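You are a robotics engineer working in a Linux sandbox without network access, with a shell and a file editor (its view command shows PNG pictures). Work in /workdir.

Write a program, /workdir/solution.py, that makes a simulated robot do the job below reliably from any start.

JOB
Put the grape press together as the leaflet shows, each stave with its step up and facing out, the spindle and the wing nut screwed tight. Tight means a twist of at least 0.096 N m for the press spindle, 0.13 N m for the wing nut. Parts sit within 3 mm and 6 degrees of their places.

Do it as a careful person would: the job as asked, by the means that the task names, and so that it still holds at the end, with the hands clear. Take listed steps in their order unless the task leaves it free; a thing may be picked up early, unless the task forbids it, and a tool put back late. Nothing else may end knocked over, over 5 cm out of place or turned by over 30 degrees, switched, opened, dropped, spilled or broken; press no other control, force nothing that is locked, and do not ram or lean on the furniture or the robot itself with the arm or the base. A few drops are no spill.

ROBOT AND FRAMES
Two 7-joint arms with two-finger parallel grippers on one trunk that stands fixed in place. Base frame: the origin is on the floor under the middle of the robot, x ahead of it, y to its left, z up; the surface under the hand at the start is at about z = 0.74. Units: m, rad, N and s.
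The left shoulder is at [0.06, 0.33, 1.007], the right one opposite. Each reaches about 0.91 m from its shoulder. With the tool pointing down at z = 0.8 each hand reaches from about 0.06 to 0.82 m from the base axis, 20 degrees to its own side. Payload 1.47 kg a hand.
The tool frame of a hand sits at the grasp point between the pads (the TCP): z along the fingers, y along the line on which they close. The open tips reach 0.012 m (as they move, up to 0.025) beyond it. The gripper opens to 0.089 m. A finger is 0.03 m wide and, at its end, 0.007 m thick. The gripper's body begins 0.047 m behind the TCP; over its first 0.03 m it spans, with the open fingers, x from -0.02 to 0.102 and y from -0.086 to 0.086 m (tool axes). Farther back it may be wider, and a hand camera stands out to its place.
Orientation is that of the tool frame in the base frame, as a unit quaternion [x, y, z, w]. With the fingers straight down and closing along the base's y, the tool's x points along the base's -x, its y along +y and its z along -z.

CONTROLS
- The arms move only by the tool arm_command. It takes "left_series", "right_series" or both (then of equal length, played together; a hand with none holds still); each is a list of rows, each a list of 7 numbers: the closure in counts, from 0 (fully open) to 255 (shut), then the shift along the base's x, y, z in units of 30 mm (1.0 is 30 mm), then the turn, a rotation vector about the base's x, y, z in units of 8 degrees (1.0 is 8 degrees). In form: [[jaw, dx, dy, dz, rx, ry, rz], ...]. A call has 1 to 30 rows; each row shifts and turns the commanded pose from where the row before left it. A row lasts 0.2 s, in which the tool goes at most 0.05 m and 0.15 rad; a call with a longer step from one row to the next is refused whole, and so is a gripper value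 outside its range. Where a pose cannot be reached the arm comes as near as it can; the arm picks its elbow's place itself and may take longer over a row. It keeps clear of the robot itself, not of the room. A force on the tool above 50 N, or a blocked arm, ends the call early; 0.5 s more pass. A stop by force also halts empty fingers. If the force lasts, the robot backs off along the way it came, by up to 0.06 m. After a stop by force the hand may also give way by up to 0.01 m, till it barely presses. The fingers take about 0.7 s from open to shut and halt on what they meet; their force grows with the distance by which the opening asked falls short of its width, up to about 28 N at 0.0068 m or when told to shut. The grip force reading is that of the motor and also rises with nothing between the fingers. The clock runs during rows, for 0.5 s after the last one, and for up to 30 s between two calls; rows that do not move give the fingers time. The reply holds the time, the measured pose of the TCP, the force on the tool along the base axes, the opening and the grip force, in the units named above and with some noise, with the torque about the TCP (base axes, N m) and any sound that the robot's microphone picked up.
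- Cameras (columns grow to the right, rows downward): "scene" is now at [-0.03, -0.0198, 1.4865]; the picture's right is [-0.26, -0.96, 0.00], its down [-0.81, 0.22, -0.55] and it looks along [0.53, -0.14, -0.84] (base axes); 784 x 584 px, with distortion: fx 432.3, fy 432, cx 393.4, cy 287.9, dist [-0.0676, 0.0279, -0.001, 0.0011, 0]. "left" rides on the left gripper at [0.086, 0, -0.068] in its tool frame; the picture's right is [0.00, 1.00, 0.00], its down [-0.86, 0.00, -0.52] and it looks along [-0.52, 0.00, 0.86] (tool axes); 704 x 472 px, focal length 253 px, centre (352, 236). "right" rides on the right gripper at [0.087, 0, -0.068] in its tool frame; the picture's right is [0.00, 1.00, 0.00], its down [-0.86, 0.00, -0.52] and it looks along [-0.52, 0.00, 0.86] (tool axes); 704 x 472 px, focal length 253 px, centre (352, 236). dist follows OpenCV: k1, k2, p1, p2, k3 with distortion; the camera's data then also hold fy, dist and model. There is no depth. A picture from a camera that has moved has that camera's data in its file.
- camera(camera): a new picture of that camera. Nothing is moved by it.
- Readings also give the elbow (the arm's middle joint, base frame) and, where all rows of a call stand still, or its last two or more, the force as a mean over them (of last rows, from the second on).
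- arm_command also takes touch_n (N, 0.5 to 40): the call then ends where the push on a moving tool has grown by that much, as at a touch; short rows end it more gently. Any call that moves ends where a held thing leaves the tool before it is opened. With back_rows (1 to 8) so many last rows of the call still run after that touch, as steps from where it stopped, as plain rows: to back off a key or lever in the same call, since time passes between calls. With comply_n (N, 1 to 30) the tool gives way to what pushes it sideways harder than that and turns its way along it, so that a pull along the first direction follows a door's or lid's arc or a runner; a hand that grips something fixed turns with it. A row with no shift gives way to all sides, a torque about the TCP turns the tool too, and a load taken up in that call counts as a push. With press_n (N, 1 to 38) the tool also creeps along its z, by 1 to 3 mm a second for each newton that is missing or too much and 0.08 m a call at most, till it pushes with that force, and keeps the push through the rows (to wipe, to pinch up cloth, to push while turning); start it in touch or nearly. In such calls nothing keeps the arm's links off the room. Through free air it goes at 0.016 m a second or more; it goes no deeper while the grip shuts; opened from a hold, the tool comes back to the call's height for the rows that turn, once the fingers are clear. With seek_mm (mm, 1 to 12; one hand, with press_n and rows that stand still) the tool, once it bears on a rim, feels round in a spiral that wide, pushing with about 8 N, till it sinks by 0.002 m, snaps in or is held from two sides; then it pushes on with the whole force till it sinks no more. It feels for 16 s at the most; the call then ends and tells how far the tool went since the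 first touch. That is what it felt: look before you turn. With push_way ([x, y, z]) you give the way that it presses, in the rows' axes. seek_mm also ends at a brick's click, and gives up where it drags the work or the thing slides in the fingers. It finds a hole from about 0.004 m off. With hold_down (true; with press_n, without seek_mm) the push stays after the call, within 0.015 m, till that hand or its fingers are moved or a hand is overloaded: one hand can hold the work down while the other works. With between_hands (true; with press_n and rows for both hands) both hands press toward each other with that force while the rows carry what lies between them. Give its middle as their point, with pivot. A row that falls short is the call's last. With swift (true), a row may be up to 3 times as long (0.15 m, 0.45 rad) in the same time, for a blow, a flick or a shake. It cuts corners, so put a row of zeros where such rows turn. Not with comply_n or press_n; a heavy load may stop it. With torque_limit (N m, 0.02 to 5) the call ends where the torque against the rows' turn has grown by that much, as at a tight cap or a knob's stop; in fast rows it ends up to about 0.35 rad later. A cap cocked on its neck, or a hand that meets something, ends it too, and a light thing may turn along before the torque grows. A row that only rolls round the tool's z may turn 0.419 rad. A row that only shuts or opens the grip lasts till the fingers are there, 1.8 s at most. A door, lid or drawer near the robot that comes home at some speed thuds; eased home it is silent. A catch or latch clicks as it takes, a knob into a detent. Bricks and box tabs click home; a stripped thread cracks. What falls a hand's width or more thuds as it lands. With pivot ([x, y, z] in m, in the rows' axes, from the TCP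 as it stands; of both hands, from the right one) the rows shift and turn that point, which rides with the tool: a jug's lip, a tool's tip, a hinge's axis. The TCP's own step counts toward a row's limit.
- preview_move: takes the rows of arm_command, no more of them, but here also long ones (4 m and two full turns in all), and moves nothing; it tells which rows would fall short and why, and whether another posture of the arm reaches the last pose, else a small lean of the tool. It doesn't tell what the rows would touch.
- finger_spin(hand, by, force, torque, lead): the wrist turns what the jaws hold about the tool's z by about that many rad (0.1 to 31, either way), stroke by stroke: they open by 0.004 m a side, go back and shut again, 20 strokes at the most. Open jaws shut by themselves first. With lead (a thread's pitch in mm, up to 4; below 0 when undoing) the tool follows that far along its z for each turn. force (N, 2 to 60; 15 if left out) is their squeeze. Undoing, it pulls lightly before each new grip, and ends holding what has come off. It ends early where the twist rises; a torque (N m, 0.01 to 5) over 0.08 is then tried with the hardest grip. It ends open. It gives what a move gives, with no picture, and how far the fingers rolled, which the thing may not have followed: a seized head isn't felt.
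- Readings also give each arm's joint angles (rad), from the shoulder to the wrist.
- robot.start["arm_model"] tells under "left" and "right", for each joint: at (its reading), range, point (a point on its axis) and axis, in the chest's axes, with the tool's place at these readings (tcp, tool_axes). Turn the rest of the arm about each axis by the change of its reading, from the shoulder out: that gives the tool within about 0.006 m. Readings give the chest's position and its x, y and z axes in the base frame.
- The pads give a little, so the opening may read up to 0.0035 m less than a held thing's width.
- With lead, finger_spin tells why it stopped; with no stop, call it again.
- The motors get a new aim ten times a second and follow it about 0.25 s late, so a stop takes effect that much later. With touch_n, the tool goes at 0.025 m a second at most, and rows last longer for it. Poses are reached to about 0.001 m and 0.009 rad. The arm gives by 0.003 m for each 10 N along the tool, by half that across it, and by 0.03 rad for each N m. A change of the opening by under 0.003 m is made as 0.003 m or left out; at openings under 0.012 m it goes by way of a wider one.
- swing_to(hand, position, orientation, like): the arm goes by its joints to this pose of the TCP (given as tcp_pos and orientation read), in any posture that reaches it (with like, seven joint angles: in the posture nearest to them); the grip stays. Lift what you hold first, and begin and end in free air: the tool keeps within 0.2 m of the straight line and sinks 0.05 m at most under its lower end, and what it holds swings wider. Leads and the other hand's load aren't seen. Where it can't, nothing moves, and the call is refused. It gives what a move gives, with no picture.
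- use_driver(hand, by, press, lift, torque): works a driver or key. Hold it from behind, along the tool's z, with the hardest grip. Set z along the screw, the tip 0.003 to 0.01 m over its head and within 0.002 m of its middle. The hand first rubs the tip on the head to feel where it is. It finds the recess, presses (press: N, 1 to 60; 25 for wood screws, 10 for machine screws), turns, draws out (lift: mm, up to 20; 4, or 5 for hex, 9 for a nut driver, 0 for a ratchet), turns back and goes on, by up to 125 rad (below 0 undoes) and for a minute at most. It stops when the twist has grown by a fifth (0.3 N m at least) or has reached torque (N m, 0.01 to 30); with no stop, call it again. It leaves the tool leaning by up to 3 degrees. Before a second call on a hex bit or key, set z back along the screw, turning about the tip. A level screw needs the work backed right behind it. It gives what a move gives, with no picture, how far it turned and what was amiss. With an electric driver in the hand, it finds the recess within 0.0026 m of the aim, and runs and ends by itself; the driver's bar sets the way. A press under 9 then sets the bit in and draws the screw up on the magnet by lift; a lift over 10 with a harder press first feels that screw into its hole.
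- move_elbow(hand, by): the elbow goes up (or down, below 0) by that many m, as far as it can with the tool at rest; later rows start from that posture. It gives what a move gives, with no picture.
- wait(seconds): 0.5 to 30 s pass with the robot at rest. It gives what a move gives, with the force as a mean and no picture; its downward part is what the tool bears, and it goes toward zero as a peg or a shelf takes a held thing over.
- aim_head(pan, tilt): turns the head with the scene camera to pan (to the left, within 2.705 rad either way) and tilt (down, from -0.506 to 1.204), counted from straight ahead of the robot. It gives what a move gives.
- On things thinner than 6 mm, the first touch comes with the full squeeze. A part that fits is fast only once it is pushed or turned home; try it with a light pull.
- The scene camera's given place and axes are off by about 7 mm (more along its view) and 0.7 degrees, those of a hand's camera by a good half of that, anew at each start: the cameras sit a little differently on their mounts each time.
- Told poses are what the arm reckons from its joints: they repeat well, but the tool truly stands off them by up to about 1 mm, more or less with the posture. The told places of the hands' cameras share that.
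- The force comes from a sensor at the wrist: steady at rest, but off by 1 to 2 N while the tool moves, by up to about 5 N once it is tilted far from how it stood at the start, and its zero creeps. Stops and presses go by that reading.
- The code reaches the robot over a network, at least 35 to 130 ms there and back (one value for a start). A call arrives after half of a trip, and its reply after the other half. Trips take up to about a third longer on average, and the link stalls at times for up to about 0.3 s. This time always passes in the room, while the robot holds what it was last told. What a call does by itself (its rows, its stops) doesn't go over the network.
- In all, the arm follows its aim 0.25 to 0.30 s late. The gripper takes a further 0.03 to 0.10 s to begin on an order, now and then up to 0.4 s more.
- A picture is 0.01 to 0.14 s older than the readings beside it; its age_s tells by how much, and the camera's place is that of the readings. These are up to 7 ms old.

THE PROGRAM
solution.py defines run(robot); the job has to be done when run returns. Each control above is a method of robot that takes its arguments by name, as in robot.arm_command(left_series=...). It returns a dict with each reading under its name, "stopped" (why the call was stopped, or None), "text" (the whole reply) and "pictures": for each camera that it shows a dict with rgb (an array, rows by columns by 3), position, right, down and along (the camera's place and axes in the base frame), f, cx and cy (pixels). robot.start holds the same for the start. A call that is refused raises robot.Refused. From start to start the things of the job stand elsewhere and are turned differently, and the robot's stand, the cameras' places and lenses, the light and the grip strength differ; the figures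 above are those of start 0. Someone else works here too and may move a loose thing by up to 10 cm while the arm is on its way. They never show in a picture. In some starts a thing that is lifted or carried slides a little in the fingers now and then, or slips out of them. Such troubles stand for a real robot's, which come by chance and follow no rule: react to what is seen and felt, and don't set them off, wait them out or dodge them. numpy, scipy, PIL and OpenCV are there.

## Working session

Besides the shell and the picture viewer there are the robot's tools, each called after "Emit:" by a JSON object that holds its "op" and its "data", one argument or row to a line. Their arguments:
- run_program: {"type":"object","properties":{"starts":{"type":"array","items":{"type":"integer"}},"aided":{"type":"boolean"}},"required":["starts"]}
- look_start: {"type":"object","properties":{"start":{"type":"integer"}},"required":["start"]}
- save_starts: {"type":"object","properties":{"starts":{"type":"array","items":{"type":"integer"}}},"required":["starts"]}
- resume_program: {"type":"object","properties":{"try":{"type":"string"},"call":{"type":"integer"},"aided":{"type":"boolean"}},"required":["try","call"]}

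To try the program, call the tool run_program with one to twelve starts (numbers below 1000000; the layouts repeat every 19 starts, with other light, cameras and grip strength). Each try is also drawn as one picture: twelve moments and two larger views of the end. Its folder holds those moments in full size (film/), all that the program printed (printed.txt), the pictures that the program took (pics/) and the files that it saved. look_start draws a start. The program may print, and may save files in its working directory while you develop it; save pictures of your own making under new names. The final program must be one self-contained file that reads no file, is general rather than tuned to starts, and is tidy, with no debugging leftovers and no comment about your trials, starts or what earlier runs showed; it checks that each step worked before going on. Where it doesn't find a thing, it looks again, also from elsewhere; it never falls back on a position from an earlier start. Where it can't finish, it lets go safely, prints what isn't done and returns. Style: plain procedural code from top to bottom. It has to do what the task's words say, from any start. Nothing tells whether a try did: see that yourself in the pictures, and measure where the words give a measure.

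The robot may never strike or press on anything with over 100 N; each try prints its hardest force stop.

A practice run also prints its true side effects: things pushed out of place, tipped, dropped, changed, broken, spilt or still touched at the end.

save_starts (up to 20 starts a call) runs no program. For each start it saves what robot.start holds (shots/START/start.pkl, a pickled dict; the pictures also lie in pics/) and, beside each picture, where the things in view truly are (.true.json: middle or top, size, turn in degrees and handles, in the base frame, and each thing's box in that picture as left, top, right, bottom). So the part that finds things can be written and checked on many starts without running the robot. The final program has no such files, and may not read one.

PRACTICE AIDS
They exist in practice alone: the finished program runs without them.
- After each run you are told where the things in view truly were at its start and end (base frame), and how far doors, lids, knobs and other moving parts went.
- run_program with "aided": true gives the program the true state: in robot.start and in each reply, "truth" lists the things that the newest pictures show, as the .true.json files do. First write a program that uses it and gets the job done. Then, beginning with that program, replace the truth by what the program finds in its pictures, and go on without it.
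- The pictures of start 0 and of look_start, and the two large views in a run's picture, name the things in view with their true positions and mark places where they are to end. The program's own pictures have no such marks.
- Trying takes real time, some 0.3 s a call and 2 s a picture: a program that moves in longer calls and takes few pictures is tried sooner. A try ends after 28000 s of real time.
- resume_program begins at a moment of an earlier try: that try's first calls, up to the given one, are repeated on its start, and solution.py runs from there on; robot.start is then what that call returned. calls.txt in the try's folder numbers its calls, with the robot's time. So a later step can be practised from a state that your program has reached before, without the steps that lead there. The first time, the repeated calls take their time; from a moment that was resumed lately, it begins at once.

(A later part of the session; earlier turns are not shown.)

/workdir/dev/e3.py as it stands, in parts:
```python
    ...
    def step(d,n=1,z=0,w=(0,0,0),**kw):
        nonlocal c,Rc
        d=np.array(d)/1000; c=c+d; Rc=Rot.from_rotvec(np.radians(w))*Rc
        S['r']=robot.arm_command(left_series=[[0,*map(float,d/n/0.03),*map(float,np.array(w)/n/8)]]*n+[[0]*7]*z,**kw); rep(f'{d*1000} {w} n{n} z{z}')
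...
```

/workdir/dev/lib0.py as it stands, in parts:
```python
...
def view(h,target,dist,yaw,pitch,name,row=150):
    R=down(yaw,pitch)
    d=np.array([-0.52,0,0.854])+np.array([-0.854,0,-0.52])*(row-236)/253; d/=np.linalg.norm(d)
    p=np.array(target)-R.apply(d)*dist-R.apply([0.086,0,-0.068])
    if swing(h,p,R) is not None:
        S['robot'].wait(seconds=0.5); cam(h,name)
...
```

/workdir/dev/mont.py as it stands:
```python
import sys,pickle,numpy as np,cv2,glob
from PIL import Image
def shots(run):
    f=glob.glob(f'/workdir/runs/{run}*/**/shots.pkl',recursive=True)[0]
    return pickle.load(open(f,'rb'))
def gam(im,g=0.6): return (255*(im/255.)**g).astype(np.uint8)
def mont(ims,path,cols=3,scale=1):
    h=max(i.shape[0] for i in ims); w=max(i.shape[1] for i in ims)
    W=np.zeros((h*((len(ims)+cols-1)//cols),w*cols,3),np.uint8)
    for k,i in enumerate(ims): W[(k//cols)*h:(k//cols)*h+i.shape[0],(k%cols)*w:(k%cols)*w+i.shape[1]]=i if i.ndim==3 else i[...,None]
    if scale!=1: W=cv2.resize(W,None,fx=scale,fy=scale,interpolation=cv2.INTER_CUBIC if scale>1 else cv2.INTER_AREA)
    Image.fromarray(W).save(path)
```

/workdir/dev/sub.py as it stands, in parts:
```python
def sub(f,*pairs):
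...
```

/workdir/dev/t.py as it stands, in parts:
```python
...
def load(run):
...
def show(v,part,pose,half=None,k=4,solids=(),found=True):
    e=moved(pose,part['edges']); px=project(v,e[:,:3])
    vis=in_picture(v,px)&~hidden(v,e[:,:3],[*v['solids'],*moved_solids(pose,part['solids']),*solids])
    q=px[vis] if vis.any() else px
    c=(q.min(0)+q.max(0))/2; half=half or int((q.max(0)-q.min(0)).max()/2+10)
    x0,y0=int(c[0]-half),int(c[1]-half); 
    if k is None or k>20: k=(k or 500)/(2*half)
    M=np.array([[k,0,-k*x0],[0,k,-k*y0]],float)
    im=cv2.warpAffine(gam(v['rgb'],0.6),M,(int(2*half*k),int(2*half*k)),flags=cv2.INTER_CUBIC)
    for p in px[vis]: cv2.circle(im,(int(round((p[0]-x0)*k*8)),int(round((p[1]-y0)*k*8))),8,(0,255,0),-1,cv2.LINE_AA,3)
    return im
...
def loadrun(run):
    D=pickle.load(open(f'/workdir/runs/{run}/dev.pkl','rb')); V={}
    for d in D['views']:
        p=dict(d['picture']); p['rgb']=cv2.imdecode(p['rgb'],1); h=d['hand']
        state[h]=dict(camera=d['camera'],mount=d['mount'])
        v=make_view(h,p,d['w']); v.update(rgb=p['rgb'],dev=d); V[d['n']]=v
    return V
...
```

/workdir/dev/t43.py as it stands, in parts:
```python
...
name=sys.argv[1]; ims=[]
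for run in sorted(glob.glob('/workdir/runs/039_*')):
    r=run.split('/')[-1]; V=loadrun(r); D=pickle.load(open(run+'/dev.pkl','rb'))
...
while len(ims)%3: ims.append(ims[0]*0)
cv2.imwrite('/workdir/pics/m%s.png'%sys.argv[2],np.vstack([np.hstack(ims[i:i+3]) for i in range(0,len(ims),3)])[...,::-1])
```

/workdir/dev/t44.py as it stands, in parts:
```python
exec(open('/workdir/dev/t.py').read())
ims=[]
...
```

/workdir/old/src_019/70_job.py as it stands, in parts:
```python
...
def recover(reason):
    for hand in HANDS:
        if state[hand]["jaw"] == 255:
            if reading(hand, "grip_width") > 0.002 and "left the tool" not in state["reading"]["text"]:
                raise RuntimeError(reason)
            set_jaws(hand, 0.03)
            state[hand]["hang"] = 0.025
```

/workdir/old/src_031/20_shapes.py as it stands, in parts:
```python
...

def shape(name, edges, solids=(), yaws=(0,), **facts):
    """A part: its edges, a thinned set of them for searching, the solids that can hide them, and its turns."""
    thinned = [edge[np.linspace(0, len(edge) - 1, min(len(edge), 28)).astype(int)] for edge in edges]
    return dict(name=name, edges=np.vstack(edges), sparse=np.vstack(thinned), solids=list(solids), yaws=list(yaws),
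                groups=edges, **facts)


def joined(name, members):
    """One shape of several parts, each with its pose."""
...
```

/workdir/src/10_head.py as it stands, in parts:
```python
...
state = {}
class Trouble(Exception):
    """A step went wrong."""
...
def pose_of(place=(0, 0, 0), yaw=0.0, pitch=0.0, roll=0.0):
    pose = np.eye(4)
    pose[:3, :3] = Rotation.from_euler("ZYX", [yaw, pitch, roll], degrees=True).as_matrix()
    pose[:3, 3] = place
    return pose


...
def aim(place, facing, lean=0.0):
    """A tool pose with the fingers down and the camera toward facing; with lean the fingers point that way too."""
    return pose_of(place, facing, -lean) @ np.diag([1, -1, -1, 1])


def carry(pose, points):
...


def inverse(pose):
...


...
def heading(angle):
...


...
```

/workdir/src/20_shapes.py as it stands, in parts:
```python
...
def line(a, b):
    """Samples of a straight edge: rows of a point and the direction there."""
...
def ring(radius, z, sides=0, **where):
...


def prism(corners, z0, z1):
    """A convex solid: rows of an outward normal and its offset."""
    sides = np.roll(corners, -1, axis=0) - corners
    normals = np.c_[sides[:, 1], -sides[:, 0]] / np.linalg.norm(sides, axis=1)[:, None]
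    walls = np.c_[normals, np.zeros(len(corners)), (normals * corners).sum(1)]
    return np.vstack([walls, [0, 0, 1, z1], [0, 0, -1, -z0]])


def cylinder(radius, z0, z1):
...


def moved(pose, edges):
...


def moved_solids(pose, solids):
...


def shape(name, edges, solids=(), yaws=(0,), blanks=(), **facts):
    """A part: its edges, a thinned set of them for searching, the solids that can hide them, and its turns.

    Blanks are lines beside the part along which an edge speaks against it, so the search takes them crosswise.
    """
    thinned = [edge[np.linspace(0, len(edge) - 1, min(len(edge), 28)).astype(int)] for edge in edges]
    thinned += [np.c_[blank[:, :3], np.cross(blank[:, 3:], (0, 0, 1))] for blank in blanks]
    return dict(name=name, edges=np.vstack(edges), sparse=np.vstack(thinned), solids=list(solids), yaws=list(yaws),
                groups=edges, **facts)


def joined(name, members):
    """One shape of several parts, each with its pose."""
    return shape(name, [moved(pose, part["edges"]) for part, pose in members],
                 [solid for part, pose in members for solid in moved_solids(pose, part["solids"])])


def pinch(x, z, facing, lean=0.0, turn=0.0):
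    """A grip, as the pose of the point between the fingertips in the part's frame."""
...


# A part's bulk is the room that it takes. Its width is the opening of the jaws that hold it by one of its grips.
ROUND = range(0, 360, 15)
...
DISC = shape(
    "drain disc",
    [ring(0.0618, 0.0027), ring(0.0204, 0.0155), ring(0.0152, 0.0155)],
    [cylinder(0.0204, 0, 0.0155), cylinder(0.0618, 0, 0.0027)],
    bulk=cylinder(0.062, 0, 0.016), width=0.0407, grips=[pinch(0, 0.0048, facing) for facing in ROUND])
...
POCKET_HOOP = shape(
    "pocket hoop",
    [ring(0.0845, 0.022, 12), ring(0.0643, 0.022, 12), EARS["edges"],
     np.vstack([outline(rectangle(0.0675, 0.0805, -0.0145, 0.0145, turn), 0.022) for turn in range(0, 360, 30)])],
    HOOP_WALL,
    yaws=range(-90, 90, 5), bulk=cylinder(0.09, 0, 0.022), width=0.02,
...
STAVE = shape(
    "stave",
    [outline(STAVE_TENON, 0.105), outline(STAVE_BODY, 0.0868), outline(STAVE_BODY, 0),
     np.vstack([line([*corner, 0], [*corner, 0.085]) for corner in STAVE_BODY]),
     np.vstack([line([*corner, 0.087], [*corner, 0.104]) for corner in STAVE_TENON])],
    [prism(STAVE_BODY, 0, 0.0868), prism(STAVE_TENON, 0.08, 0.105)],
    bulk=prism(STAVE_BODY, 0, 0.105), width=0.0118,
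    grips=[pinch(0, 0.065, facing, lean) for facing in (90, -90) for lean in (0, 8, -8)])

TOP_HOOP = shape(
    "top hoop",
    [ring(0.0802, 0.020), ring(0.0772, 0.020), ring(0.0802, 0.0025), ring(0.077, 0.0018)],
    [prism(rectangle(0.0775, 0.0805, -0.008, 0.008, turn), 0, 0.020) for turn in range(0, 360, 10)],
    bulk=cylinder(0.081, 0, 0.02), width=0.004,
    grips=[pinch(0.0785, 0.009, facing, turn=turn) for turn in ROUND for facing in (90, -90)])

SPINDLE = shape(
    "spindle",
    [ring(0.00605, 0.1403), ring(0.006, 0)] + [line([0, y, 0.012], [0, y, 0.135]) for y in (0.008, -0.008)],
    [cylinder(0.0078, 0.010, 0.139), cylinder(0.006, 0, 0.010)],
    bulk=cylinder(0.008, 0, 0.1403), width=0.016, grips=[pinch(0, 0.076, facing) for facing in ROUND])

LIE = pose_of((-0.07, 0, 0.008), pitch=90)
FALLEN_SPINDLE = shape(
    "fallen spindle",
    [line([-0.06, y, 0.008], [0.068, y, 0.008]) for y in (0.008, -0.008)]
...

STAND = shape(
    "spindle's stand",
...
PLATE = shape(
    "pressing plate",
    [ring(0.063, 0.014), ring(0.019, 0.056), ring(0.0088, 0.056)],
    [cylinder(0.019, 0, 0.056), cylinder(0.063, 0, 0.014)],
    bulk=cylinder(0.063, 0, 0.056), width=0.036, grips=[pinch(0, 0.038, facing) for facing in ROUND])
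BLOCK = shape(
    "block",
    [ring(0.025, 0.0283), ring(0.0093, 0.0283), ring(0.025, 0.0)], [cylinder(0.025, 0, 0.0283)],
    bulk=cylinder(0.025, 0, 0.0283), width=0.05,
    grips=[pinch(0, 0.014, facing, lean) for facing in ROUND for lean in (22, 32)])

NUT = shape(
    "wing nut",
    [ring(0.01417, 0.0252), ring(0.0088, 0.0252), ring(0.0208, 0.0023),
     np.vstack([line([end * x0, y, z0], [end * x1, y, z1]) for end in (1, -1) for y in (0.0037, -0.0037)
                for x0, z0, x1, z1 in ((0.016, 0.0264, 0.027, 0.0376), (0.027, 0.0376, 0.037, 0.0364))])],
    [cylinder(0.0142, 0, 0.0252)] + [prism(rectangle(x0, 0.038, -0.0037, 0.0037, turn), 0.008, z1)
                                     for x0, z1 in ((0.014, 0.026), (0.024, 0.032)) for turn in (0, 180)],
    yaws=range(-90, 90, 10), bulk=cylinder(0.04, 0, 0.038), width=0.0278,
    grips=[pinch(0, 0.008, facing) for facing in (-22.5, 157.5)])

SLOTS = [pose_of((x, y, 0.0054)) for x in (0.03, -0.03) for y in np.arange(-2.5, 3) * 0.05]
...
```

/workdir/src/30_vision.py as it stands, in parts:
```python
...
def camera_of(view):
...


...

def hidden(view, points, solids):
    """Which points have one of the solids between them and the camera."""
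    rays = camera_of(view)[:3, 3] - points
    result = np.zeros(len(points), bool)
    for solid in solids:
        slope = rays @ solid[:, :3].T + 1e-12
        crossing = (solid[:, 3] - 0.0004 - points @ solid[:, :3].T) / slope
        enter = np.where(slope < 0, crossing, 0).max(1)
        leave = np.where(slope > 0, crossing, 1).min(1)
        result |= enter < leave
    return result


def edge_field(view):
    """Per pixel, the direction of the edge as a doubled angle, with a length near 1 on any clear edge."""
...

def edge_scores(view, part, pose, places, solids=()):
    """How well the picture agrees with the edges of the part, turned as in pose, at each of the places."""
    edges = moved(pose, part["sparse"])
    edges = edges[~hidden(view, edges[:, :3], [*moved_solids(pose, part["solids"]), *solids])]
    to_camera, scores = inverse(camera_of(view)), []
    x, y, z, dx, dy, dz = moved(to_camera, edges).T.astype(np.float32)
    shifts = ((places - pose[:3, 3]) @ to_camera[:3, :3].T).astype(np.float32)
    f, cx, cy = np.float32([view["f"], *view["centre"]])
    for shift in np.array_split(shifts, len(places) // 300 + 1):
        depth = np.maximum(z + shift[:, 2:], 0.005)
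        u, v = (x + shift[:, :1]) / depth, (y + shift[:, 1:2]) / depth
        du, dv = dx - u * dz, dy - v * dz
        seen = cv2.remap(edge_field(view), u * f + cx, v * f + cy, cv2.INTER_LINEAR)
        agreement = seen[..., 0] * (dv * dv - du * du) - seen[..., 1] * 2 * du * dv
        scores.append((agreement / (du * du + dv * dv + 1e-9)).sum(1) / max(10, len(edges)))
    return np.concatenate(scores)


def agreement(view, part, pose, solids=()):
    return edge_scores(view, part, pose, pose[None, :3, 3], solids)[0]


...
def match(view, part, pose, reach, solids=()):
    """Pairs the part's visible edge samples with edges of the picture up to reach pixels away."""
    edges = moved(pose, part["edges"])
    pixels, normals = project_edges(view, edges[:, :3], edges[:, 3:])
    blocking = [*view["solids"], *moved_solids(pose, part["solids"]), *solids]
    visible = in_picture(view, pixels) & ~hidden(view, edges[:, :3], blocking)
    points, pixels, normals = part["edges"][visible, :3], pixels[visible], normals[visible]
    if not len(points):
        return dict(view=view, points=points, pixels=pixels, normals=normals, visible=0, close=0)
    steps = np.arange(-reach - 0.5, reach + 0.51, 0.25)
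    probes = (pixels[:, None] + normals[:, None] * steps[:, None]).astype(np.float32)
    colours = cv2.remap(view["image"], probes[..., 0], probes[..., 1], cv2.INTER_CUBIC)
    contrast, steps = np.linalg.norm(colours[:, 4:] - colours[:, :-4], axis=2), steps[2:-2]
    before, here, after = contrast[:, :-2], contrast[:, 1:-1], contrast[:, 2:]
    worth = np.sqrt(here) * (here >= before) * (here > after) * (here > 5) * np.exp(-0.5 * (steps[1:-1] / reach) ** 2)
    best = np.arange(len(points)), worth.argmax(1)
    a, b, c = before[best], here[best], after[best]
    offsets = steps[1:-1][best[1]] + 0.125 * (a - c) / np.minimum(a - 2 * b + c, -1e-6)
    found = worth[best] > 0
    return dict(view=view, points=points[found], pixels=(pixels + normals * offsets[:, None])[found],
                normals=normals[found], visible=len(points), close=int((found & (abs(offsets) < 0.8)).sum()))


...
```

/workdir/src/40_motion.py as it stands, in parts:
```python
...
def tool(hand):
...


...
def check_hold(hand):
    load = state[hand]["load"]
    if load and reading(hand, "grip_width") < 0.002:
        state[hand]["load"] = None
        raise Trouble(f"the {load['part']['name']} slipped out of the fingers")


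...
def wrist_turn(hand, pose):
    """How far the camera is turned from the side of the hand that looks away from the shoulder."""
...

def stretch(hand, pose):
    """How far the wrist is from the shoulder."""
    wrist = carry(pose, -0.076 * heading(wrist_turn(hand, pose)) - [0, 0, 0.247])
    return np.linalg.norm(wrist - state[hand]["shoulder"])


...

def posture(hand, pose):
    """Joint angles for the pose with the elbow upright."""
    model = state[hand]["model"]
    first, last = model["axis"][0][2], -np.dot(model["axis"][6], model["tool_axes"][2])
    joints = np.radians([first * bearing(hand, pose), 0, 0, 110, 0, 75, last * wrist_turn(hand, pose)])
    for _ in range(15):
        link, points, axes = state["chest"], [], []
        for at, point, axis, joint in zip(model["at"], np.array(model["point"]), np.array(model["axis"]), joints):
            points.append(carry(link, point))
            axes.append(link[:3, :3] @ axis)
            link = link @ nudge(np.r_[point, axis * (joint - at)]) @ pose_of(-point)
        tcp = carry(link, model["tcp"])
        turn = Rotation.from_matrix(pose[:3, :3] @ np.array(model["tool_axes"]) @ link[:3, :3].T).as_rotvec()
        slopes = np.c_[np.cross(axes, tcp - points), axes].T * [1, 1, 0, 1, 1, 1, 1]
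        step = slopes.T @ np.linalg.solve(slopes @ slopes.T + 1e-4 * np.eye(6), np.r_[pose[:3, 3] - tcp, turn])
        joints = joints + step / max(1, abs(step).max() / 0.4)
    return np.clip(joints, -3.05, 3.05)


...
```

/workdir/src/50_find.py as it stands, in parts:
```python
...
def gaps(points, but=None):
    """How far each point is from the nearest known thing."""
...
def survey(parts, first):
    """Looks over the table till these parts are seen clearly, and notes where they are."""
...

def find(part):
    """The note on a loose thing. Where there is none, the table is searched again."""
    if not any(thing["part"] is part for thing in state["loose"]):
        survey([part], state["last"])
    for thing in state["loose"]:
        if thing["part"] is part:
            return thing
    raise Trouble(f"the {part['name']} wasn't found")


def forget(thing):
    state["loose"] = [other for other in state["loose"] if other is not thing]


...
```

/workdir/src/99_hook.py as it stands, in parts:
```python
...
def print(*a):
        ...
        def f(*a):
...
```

View /workdir/pics/m.png

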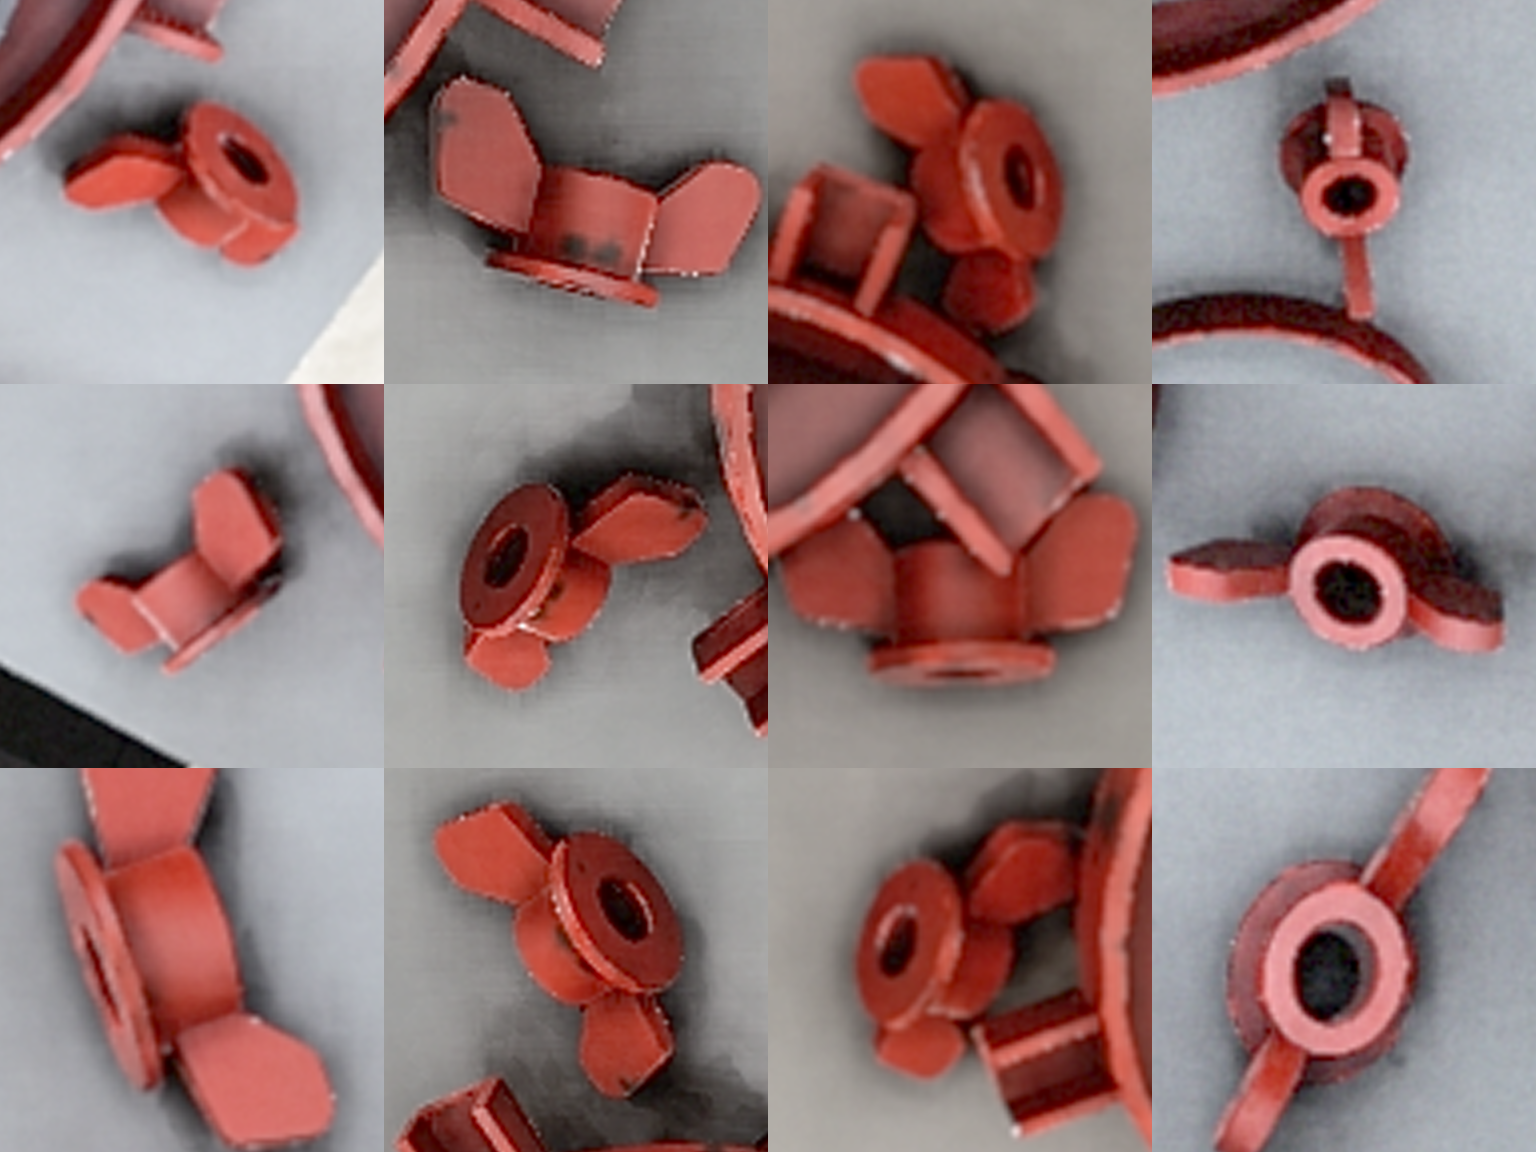

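```bash
cd /workdir; nproc; cat > dev/hunt.py <<'E'
WING = [(0.014, 0.007), (0.031, 0.012), (0.038, 0.031), (0.036, 0.0366), (0.027, 0.0376), (0.014, 0.025)]
def fallen(part, more, solids=(), round_=False, tilt=180):
    edges = np.vstack([part["sparse"], *more])
    edges = edges[np.linspace(0, len(edges) - 1, min(len(edges), 170)).astype(int)]
    return dict(part=part, name=part['name'], edges=edges, solids=part["solids"] + list(solids), round=round_, tilt=tilt)
def sides(r, z0, z1): return [line([0, y, z0], [0, y, z1]) for y in (r, -r)]
FALL = {f['name']: f for f in [
    fallen(NUT, [ring(0.0208, 0)[::2], ring(0.0088, 0)] + [line([e * a[0], y, a[1]], [e * b[0], y, b[1]]) for e in (1, -1) for y in (0.0037, -0.0037) for a, b in zip(WING[:3], WING[1:])], [cylinder(0.0208, 0, 0.0025)]),
    fallen(STAVE, []),
    fallen(BLOCK, [ring(0.0093, 0), *sides(0.025, 0, 0.0283)], round_=True),
    fallen(SPINDLE, [np.vstack([[0.008, 0, z, 0, 1, 0] for z in np.arange(0.034, 0.135, 0.004)]), line([0.008, 0, 0.01], [0.008, 0, 0.028])], round_=True),
    fallen(TOP_HOOP, [], tilt=45), fallen(POCKET_HOOP, [], tilt=45), fallen(DISC, [], tilt=45), fallen(PLATE, [], tilt=45)]}

WAYS = Rotation.random(300, random_state=0).apply([0, 0, 1])
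def hidden_from(eye, points, solids):
    return hidden(dict(told=pose_of(eye), hand='none'), points, solids)
state['none'] = dict(mount=np.zeros(6))
def table(f):
    if 'seen' not in f:
        mid = f['edges'][:, :3].mean(0)
        f['seen'] = np.array([~hidden_from(mid + 0.27 * w, f['edges'][:, :3], f['solids']) for w in WAYS], np.float32)
    return f['seen']

def pose_scores(view, f, turns, places, blur):
    cam = camera_of(view); edges = f['edges'].astype(np.float32); mid = edges[:, :3].mean(0) * [0, 0, 1]
    key = 'field%g' % blur
    if key not in view: view[key] = cv2.GaussianBlur(edge_field(view), (0, 0), blur) if blur else edge_field(view)
    R = (cam[:3, :3].T @ turns).astype(np.float32); t = ((places - cam[:3, 3]) @ cam[:3, :3]).astype(np.float32)
    eye = -np.einsum('nij,ni->nj', R, t)
    if f['round']:
        a = np.arctan2(eye[:, 1], eye[:, 0]); R = R @ Rotation.from_euler('z', a[:, None]).as_matrix().astype(np.float32); eye = -np.einsum('nij,ni->nj', R, t)
    w = table(f)[(eye @ WAYS.T.astype(np.float32)).argmax(1)]
    P = (edges[:, :3] - mid).astype(np.float32)
    x, y, z = (R[:, i] @ P.T + t[:, i:i + 1] for i in range(3)); dx, dy, dz = (R[:, i] @ edges[:, 3:].T for i in range(3))
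    u, v = x / z, y / z; du, dv = dx - u * dz, dy - v * dz
    fl, cx, cy = np.float32([view["f"], *view["centre"]])
    seen = cv2.remap(view[key], u * fl + cx, v * fl + cy, cv2.INTER_LINEAR)
    n = du * du + dv * dv
    ag = (seen[..., 0] * (dv * dv - du * du) - seen[..., 1] * 2 * du * dv) / (n + 1e-9)
    w = w * np.sqrt(n)
    return (ag * w).sum(1) / (w.sum(1) + 10)

def hunt(views, f, centre, span, n0=200000, keep=4000, rounds=40, seed=0, log=False):
    rng = np.random.default_rng(seed); P = f['edges'][::4, :3] - f['edges'][:, :3].mean(0) * [0, 0, 1]; size = np.linalg.norm(P, axis=1).max()
    floor = 0.7405
    def score(turns, places, blur):
        out = []
        for i in range(0, len(places), 2000):
            T, p = turns[i:i + 2000], places[i:i + 2000]
            s = np.mean([pose_scores(v, f, T, p, blur) for v in views], axis=0)
            low = p[:, 2] + (T[:, 2] @ P.T).min(1) - floor
            out.append(s - 20 * np.maximum(0, -0.002 - low) - 1.0 * np.maximum(0, low) - (gaps(p) < 0) - (T[:, 2, 2] < np.cos(np.radians(f['tilt']))))
        return np.concatenate(out)
    tilts = np.where(rng.uniform(size=n0) < 0.5, rng.uniform(0, f['tilt'], n0), rng.choice([0, 90] if f['tilt'] > 90 else [0], n0) + rng.normal(0, 8, n0))
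    spin = np.where(rng.uniform(size=n0) < 0.5, rng.uniform(0, 360, n0), rng.choice([0, 90, 180, 270], n0))
    turns = Rotation.from_euler('ZYZ', np.c_[rng.uniform(0, 360, n0), tilts, spin], degrees=True).as_matrix()
    places = centre[:3, 3] + rng.uniform(-span, span, (n0, 3)); places[:, 2] = floor - (turns[:, 2] @ P.T).min(1) + rng.exponential(0.008, n0)
    s = score(turns, places, 2); best = np.argsort(-s)[:keep]; turns, places = turns[best], places[best]
    for k in range(rounds):
        blur = 2 if k < rounds * 0.4 else 1 if k < rounds * 0.7 else 0
        n = len(places); lam = int(np.clip(8000 // n, 3, 200)); step = 0.005 * 0.95 ** k * rng.uniform(0.1, 1, (lam, n, 1)); step[0] = 0
        T = Rotation.from_rotvec((rng.normal(size=(lam, n, 3)) * step / size * 1.5).reshape(-1, 3)).as_matrix().reshape(lam, n, 3, 3) @ turns
        p = places + rng.normal(size=(lam, n, 3)) * step
        s = score(T.reshape(-1, 3, 3), p.reshape(-1, 3), blur).reshape(lam, n); j = s.argmax(0); s = s.max(0)
        best = np.argsort(-s)[:max(8, int(n * 0.87))]; turns, places, s = T[j, np.arange(n)][best], p[j, np.arange(n)][best], s[best]
    pose = pose_of(places[0]); pose[:3, :3] = turns[0]
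    return pose @ pose_of(-f['edges'][:, :3].mean(0) * [0, 0, 1]), s[0]
E
cat > dev/t45.py <<'E'
import os; os.environ['OMP_NUM_THREADS']='1'; os.environ['OPENBLAS_NUM_THREADS']='1'
exec(open('/workdir/dev/t.py').read()); exec(open('/workdir/dev/hunt.py').read()); cv2.setNumThreads(1)
name=sys.argv[1]; ims=[]
def restore(blob):
    state.update(pickle.loads(blob))
for run in sorted(glob.glob('/workdir/runs/039_*')):
    r=run.split('/')[-1]; V=loadrun(r); D=pickle.load(open(run+'/dev.pkl','rb'))
    for nm,hand,place,ns,blob in D['drops']:
        if nm==name:
            restore(blob); views=[V[n] for n in ns]; f=FALL[name]; t=time.time()
            res=[hunt(views,f,place,0.15,seed=s) for s in (0,1)]; p,s=res[0]
            print(r,[(np.round(carry(p,[0,0,f['edges'][:,2].mean()])*1000).tolist(),int(np.degrees(np.arccos(p[2,2]))),round(float(s),2)) for p,s in res],'%.0fs'%((time.time()-t)/2),flush=True)
            im=cv2.resize(show(views[1],f,p,half=75,k=2),(300,300)); cv2.putText(im,r[4:]+' %.2f'%s,(5,20),0,0.7,(255,0,0),2); ims.append(im)
while len(ims)%4: ims.append(ims[0]*0)
cv2.imwrite('/workdir/pics/m%s.png'%sys.argv[2],np.vstack([np.hstack(ims[i:i+4]) for i in range(0,len(ims),4)])[...,::-1])
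E
(timeout 550 python3 dev/t45.py "wing nut" 1 > /tmp/a1 2>&1 & timeout 550 python3 dev/t45.py "stave" 2 > /tmp/a2 2>&1 & wait); cat /tmp/a1 /tmp/a2
```

```text
2
039_start1 [([339.0, -203.0, 756.0], 3, 0.69), ([339.0, -203.0, 756.0], 2, 0.69)] 5s
039_start10 [([441.0, 93.0, 755.0], 0, 0.74), ([441.0, 93.0, 755.0], 0, 0.74)] 6s
039_start11 [([271.0, -78.0, 756.0], 1, 0.71), ([271.0, -78.0, 756.0], 2, 0.71)] 5s
039_start13 [([356.0, -48.0, 757.0], 106, 0.56), ([356.0, -48.0, 757.0], 106, 0.56)] 6s
039_start4 [([281.0, -60.0, 755.0], 1, 0.73), ([281.0, -60.0, 755.0], 1, 0.73)] 6s
039_start6 [([423.0, -17.0, 758.0], 108, 0.43), ([423.0, -17.0, 758.0], 108, 0.43)] 6s
039_start8 [([341.0, 19.0, 759.0], 104, 0.57), ([341.0, 19.0, 759.0], 104, 0.57)] 6s
039_start1 [([411.0, 113.0, 758.0], 93, 0.37), ([411.0, 113.0, 758.0], 94, 0.37)] 5s
039_start10 [([591.0, 102.0, 747.0], 90, 0.74), ([591.0, 102.0, 747.0], 90, 0.74)] 5s
039_start11 [([477.0, 213.0, 758.0], 105, 0.38), ([477.0, 213.0, 758.0], 105, 0.38)] 5s
039_start13 [([684.0, -108.0, 792.0], 56, 0.4), ([696.0, -124.0, 773.0], 72, 0.41)] 5s
039_start4 [([543.0, 90.0, 773.0], 84, 0.39), ([563.0, -80.0, 778.0], 172, 0.39)] 5s
039_start5 [([659.0, -150.0, 780.0], 133, 0.38), ([545.0, -57.0, 780.0], 147, 0.4)] 5s
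039_start6 [([645.0, 69.0, 747.0], 88, 0.74), ([645.0, 69.0, 745.0], 91, 0.69)] 5s
039_start8 [([513.0, 284.0, 748.0], 89, 0.71), ([513.0, 284.0, 748.0], 89, 0.71)] 5s
```

```bash
cd /workdir; (timeout 550 python3 dev/t45.py "spindle" 3 > /tmp/a1 2>&1 & (timeout 270 python3 dev/t45.py "block" 4;  timeout 270 python3 dev/t45.py "top hoop" 5) > /tmp/a2 2>&1 & wait); cat /tmp/a1 /tmp/a2; python3 -c "
import cv2,numpy as np
I=[cv2.imread('/workdir/pics/m%d.png'%i) for i in range(1,6)]
cv2.imwrite('/workdir/pics/m.png',np.vstack(I[:2])); cv2.imwrite('/workdir/pics/m2.png',cv2.resize(np.vstack(I[2:]),None,fx=0.85,fy=0.85,interpolation=cv2.INTER_AREA))"
```

```text
039_start1 [([539.0, -339.0, 749.0], 89, 0.42), ([539.0, -339.0, 749.0], 89, 0.42)] 5s
039_start10 [([656.0, -214.0, 748.0], 91, 0.47), ([656.0, -214.0, 748.0], 91, 0.47)] 5s
039_start11 [([569.0, -243.0, 749.0], 91, 0.54), ([569.0, -243.0, 749.0], 91, 0.54)] 5s
039_start13 [([621.0, -225.0, 749.0], 88, 0.56), ([621.0, -225.0, 749.0], 89, 0.56)] 5s
039_start4 [([495.0, -410.0, 748.0], 90, 0.55), ([495.0, -410.0, 748.0], 90, 0.55)] 5s
039_start5 [([504.0, -380.0, 747.0], 91, 0.55), ([504.0, -380.0, 747.0], 90, 0.55)] 5s
039_start6 [([474.0, -225.0, 748.0], 89, 0.53), ([474.0, -225.0, 748.0], 90, 0.53)] 5s
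039_start8 [([549.0, -228.0, 749.0], 90, 0.56), ([549.0, -228.0, 749.0], 90, 0.56)] 5s
039_start10 [([466.0, 130.0, 766.0], 89, 0.64), ([466.0, 130.0, 766.0], 89, 0.64)] 5s
039_start11 [([429.0, 320.0, 754.0], 1, 0.78), ([429.0, 320.0, 754.0], 1, 0.78)] 5s
039_start13 [([649.0, 142.0, 755.0], 4, 0.8), ([649.0, 142.0, 755.0], 4, 0.8)] 5s
039_start4 [([331.0, 369.0, 755.0], 0, 0.76), ([331.0, 369.0, 755.0], 0, 0.76)] 5s
039_start5 [([477.0, 58.0, 755.0], 179, 0.78), ([477.0, 58.0, 755.0], 179, 0.77)] 5s
039_start6 [([487.0, 211.0, 760.0], 13, 0.64), ([487.0, 211.0, 760.0], 13, 0.64)] 5s
039_start8 [([346.0, 419.0, 765.0], 90, 0.66), ([346.0, 419.0, 766.0], 90, 0.66)] 5s
039_start1 [([330.0, 69.0, 751.0], 0, 0.82), ([330.0, 69.0, 751.0], 0, 0.82)] 4s
039_start10 [([425.0, 229.0, 751.0], 0, 0.83), ([425.0, 229.0, 751.0], 0, 0.83)] 4s
039_start11 [([388.0, 182.0, 751.0], 0, 0.8), ([388.0, 182.0, 751.0], 0, 0.8)] 4s
039_start13 [([386.0, 118.0, 752.0], 0, 0.73), ([386.0, 118.0, 752.0], 0, 0.73)] 4s
039_start4 [([408.0, 46.0, 751.0], 0, 0.71), ([408.0, 46.0, 751.0], 0, 0.71)] 4s
039_start5 [([417.0, 42.0, 780.0], 22, 0.73), ([417.0, 42.0, 781.0], 22, 0.72)] 4s
039_start6 [([447.0, 198.0, 751.0], 0, 0.79), ([447.0, 198.0, 751.0], 0, 0.79)] 4s
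039_start8 [([396.0, 167.0, 752.0], 0, 0.74), ([396.0, 167.0, 752.0], 0, 0.74)] 4s
```

View /workdir/pics/m.png

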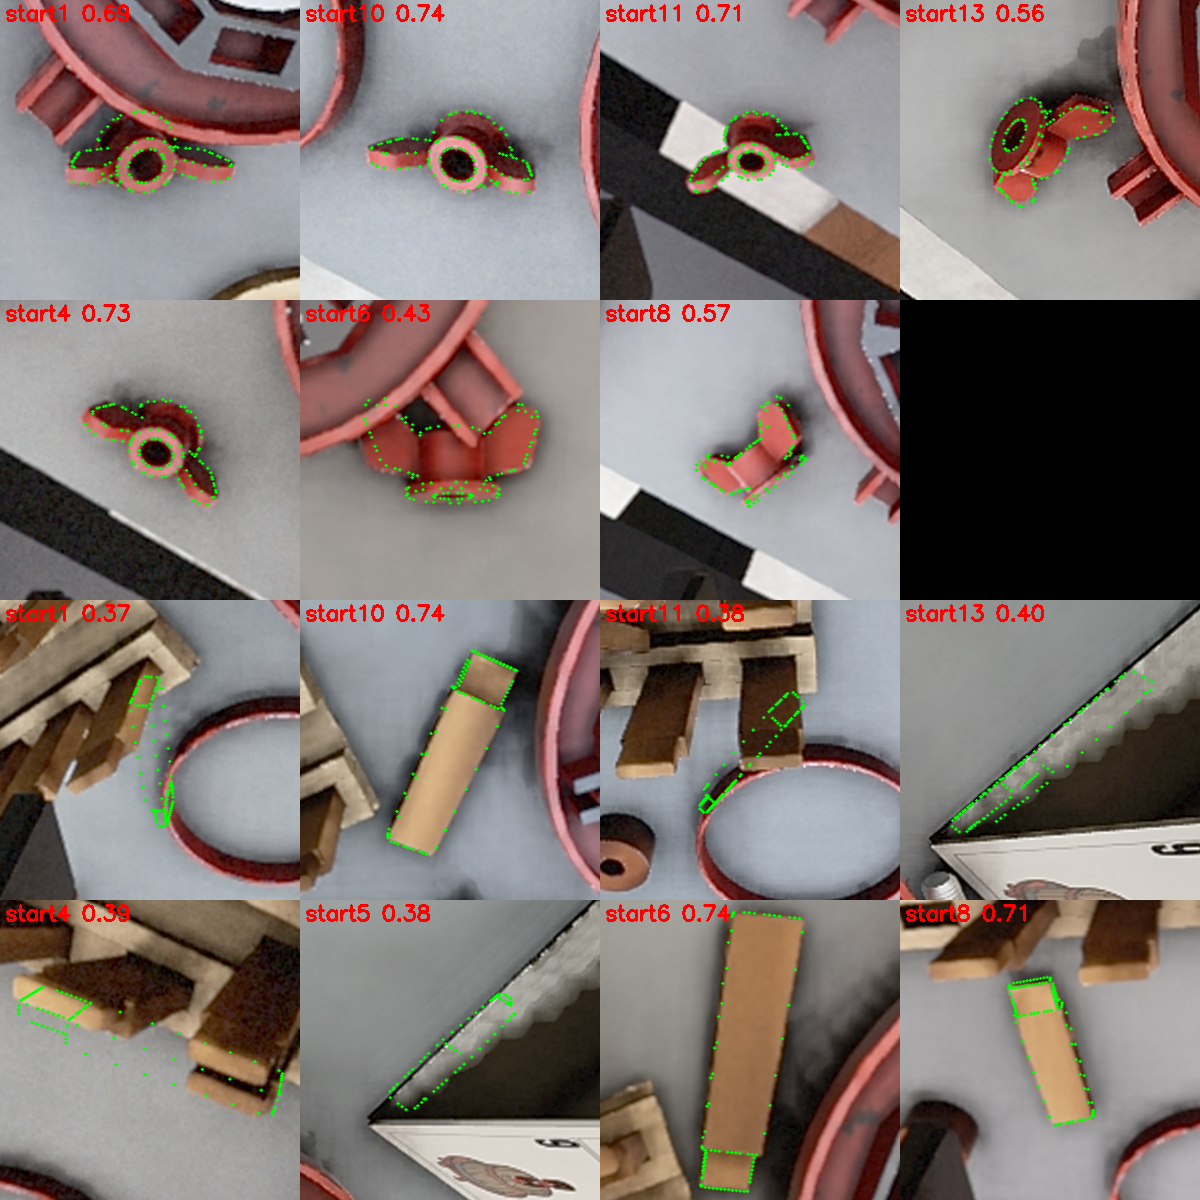

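View /workdir/pics/m2.png

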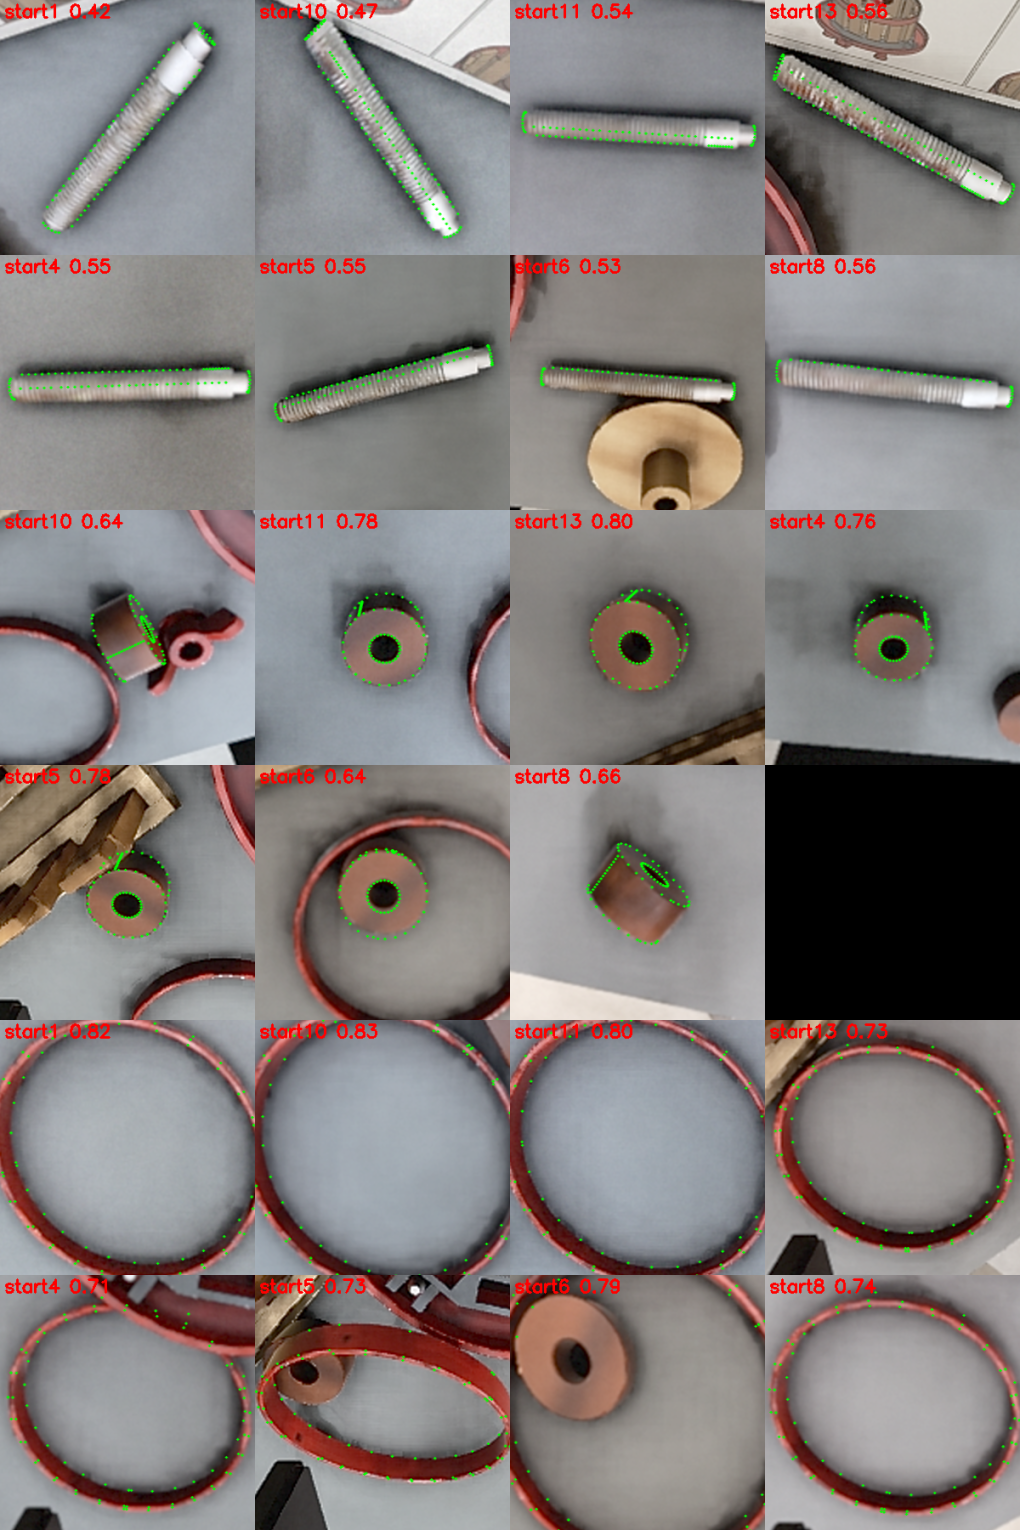

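```bash
cd /workdir
cat dev/sub.py; cat > /tmp/e.py <<'E'
exec(open('/workdir/dev/sub.py').read())
sub('20_shapes.py',
(('def shape(name', 'def joined'), '''def shape(name, edges, solids=(), yaws=(0,), **facts):
    """A part: its edges, a thinned set of them for searching, the solids that can hide them, and its turns."""
    thinned = [edge[np.linspace(0, len(edge) - 1, min(len(edge), 28)).astype(int)] for edge in edges]
    return dict(name=name, edges=np.vstack(edges), sparse=np.vstack(thinned), solids=list(solids), yaws=list(yaws),
                groups=edges, **facts)


'''),
(("# A part's bulk is the room", 'ROUND = '), '''def sides(turns, width, radius, depth, heights, lean=30, slant=0):
    """Ways for a part to lie, each with the turn that brings its underside to x, that radius from its axis.

    The fingers reach past the axis by depth. The first grip leans, so that the part can be raised to within slant.
    """
    grips = [aim((heights[0], 0, 0.015 * np.sin(np.radians(lean)) - depth), 0, -lean)]
    grips += [aim((z, 0, -depth), facing) for z in heights for facing in (0, 180)]
    grips = [pose_of(pitch=-90) @ grip for grip in grips]
    return [dict(turn=pose_of(yaw=turn), width=width, radius=radius, slant=slant, grips=grips) for turn in turns]


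def flanks(radius, z0, z1):
    """The outline of a cylinder that is seen from x."""
    return np.vstack([line([0, y, z0], [0, y, z1]) for y in (radius, -radius)])


# A part's bulk is the room that it takes. Its width is the opening of the jaws that hold it by one of its grips.
# Its side edges are those that show when it lies on a side; those of a round part are given as seen from x.
'''),
('''    grips=[pinch(0, 0.065, facing, lean) for facing in (90, -90) for lean in (0, 8, -8)])
''', '''    grips=[pinch(0, 0.065, facing, lean) for facing in (90, -90) for lean in (0, 8, -8)],
    sides=sides((0, 180), 0.0273, 0.0056, 0.0027, (0.065, 0.04, 0.018))
    + sides((90, 270), 0.0111, 0.0137, 0.008, (0.065, 0.04, 0.018)))
'''),
(('SPINDLE = shape(', 'STAND = shape('), '''SPINDLE = shape(
    "spindle",
    [ring(0.00605, 0.1403), ring(0.006, 0)], [cylinder(0.0078, 0.010, 0.139), cylinder(0.006, 0, 0.010)],
    bulk=cylinder(0.008, 0, 0.1403), width=0.016, grips=[pinch(0, 0.076, facing) for facing in ROUND],
    sides=sides(range(360), 0.016, 0.008, 0.005, (0.074, 0.048, 0.092, 0.028, 0.112)), round=True,
    side_edges=[flanks(0.008, 0.012, 0.135)[::2], line([0.008, 0, 0.01], [0.008, 0, 0.028]),
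                [[0.008, 0, z, 0, 1, 0] for z in np.arange(0.034, 0.135, 0.004)]])

'''),
('''    grips=[pinch(0, 0.014, facing, lean) for facing in ROUND for lean in (22, 32)])

''', '''    grips=[pinch(0, 0.014, facing, lean) for facing in ROUND for lean in (22, 32)],
    sides=sides(range(360), 0.05, 0.025, 0.01, (0.014,), 10, 25), round=True,
    side_edges=[flanks(0.025, 0, 0.0283), ring(0.0093, 0)])


def wings(*corners):
    """Edges on both faces of both wings of the nut, along these corners."""
    return np.vstack([line([end * x0, y, z0], [end * x1, y, z1]) for end in (1, -1) for y in (0.0037, -0.0037)
                      for (x0, z0), (x1, z1) in zip(corners, corners[1:])])


'''),
(('    [ring(0.01417, 0.0252), ring(0.0088', '    [cylinder(0.0142, 0, 0.0252)]'), '''    [ring(0.01417, 0.0252), ring(0.0088, 0.0252), ring(0.0208, 0.0023),
     wings((0.016, 0.0264), (0.027, 0.0376), (0.037, 0.0364))],
'''),
('''    grips=[pinch(0, 0.008, facing) for facing in (-22.5, 157.5)])
''', '''    grips=[pinch(0, 0.008, facing) for facing in (-22.5, 157.5)],
    sides=sides((90, 270), 0.076, 0.0208, 0.002, (0.031,), 10, 25),
    side_edges=[ring(0.0208, 0)[::2], ring(0.0088, 0),
                wings((0.014, 0.007), (0.031, 0.012), (0.038, 0.031), (0.036, 0.0366))[::2]])
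'''),
('    sides = np.roll(corners, -1, axis=0) - corners\n    normals = np.c_[sides[:, 1], -sides[:, 0]] / np.linalg.norm(sides, axis=1)[:, None]', '    steps = np.roll(corners, -1, axis=0) - corners\n    normals = np.c_[steps[:, 1], -steps[:, 0]] / np.linalg.norm(steps, axis=1)[:, None]'),
('def sides(turns', 'def lies(turns'),
)
s=open('/workdir/src/20_shapes.py').read().replace('sides=sides(','lies=lies(').replace('+ sides((90','+ lies((90'); open('/workdir/src/20_shapes.py','w').write(s)
sub('30_vision.py',
(('def hidden(', '    result = np.zeros(len(points), bool)'), '''def hidden(eye, points, solids):
    """Which points have one of the solids between them and the eye."""
    rays = eye - points
'''),
(('def edge_scores(', 'def agreement('), '''def edge_agreement(view, x, y, z, dx, dy, dz):
    """How well the picture agrees with each of these edge samples, given in the camera's frame."""
    f, cx, cy = np.float32([view["f"], *view["centre"]])
    depth = np.maximum(z, 0.005)
    u, v = x / depth, y / depth
    du, dv = dx - u * dz, dy - v * dz
    seen = cv2.remap(edge_field(view), u * f + cx, v * f + cy, cv2.INTER_LINEAR)
    return (seen[..., 0] * (dv * dv - du * du) - seen[..., 1] * 2 * du * dv) / (du * du + dv * dv + 1e-9)


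def edge_scores(view, part, pose, places, solids=()):
    """How well the picture agrees with the edges of the part, turned as in pose, at each of the places."""
    edges = moved(pose, part["sparse"])
    edges = edges[~hidden(camera_of(view)[:3, 3], edges[:, :3], [*moved_solids(pose, part["solids"]), *solids])]
    to_camera = inverse(camera_of(view))
    samples = moved(to_camera, edges).T.astype(np.float32)
    shifts = ((places - pose[:3, 3]) @ to_camera[:3, :3].T).astype(np.float32)
    scores = [edge_agreement(view, *(samples[:3, None] + shift.T[..., None]), *samples[3:]).sum(1)
              for shift in np.array_split(shifts, len(places) // 300 + 1)]
    return np.concatenate(scores) / max(10, len(edges))


'''),
('~hidden(view, edges[:, :3], blocking)', '~hidden(camera_of(view)[:3, 3], edges[:, :3], blocking)'),
)
sub('40_motion.py',
('''        state[hand]["load"] = None
        raise Trouble(f"the {load''', '''        state[hand]["load"], state["lost"] = None, tool(hand)
        raise Trouble(f"the {load'''),
(('def stretch(', 'def posture('), '''def wrist(hand, pose):
    return carry(pose, -0.076 * heading(wrist_turn(hand, pose)) - [0, 0, 0.247])


def stretch(hand, pose):
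    return np.linalg.norm(wrist(hand, pose) - state[hand]["shoulder"])


def reaches(hand, pose):
    return abs(wrist_turn(hand, pose)) < 158 and 0.15 < stretch(hand, pose) < 0.636 and wrist(hand, pose)[2] > 0.85


'''))
sub('50_find.py',
(('def find(part):', 'def forget('), '''def notes_on(part):
    return [thing for thing in state["loose"] if thing["part"] is part]


def find(part):
    """The note on a loose thing. Where there is none, the table is searched again, at last for a fallen part."""
    if not notes_on(part) and part is not STAVE and part is not SPINDLE:
        survey([part], state["last"])
    if not notes_on(part) and "grips" in part:
        recover(part)
    if not notes_on(part):
        raise Trouble(f"the {part['name']} wasn't found")
    return notes_on(part)[0]


'''))
E
python3 /tmp/e.py; sed -i 's/~hidden(v,e\[:,:3\]/~hidden(camera_of(v)[:3,3],e[:,:3]/' dev/t.py; python3 -c "
import pickle
d=pickle.load(open('/workdir/shots/0/start.pkl','rb')); print(d['arm_model']['right']['range'])"
```

```text
def sub(f,*pairs):
    f='/workdir/src/'+f; s=open(f).read()
    for a,b in pairs:
        if isinstance(a,tuple):
            i=s.index(a[0]); j=s.index(a[1],i) if a[1] else len(s); s=s[:i]+b+s[j:]
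        else:
            assert a in s,(f,a)
            s=s.replace(a,b)
    open(f,'w').write(s)
[[-3.05433, 3.05433], [-2.02458, 2.05949], [-3.05433, 3.05433], [-0.05236, 3.15905], [-3.05433, 3.05433], [-1.65806, 3.10669], [-3.05433, 3.05433]]
```

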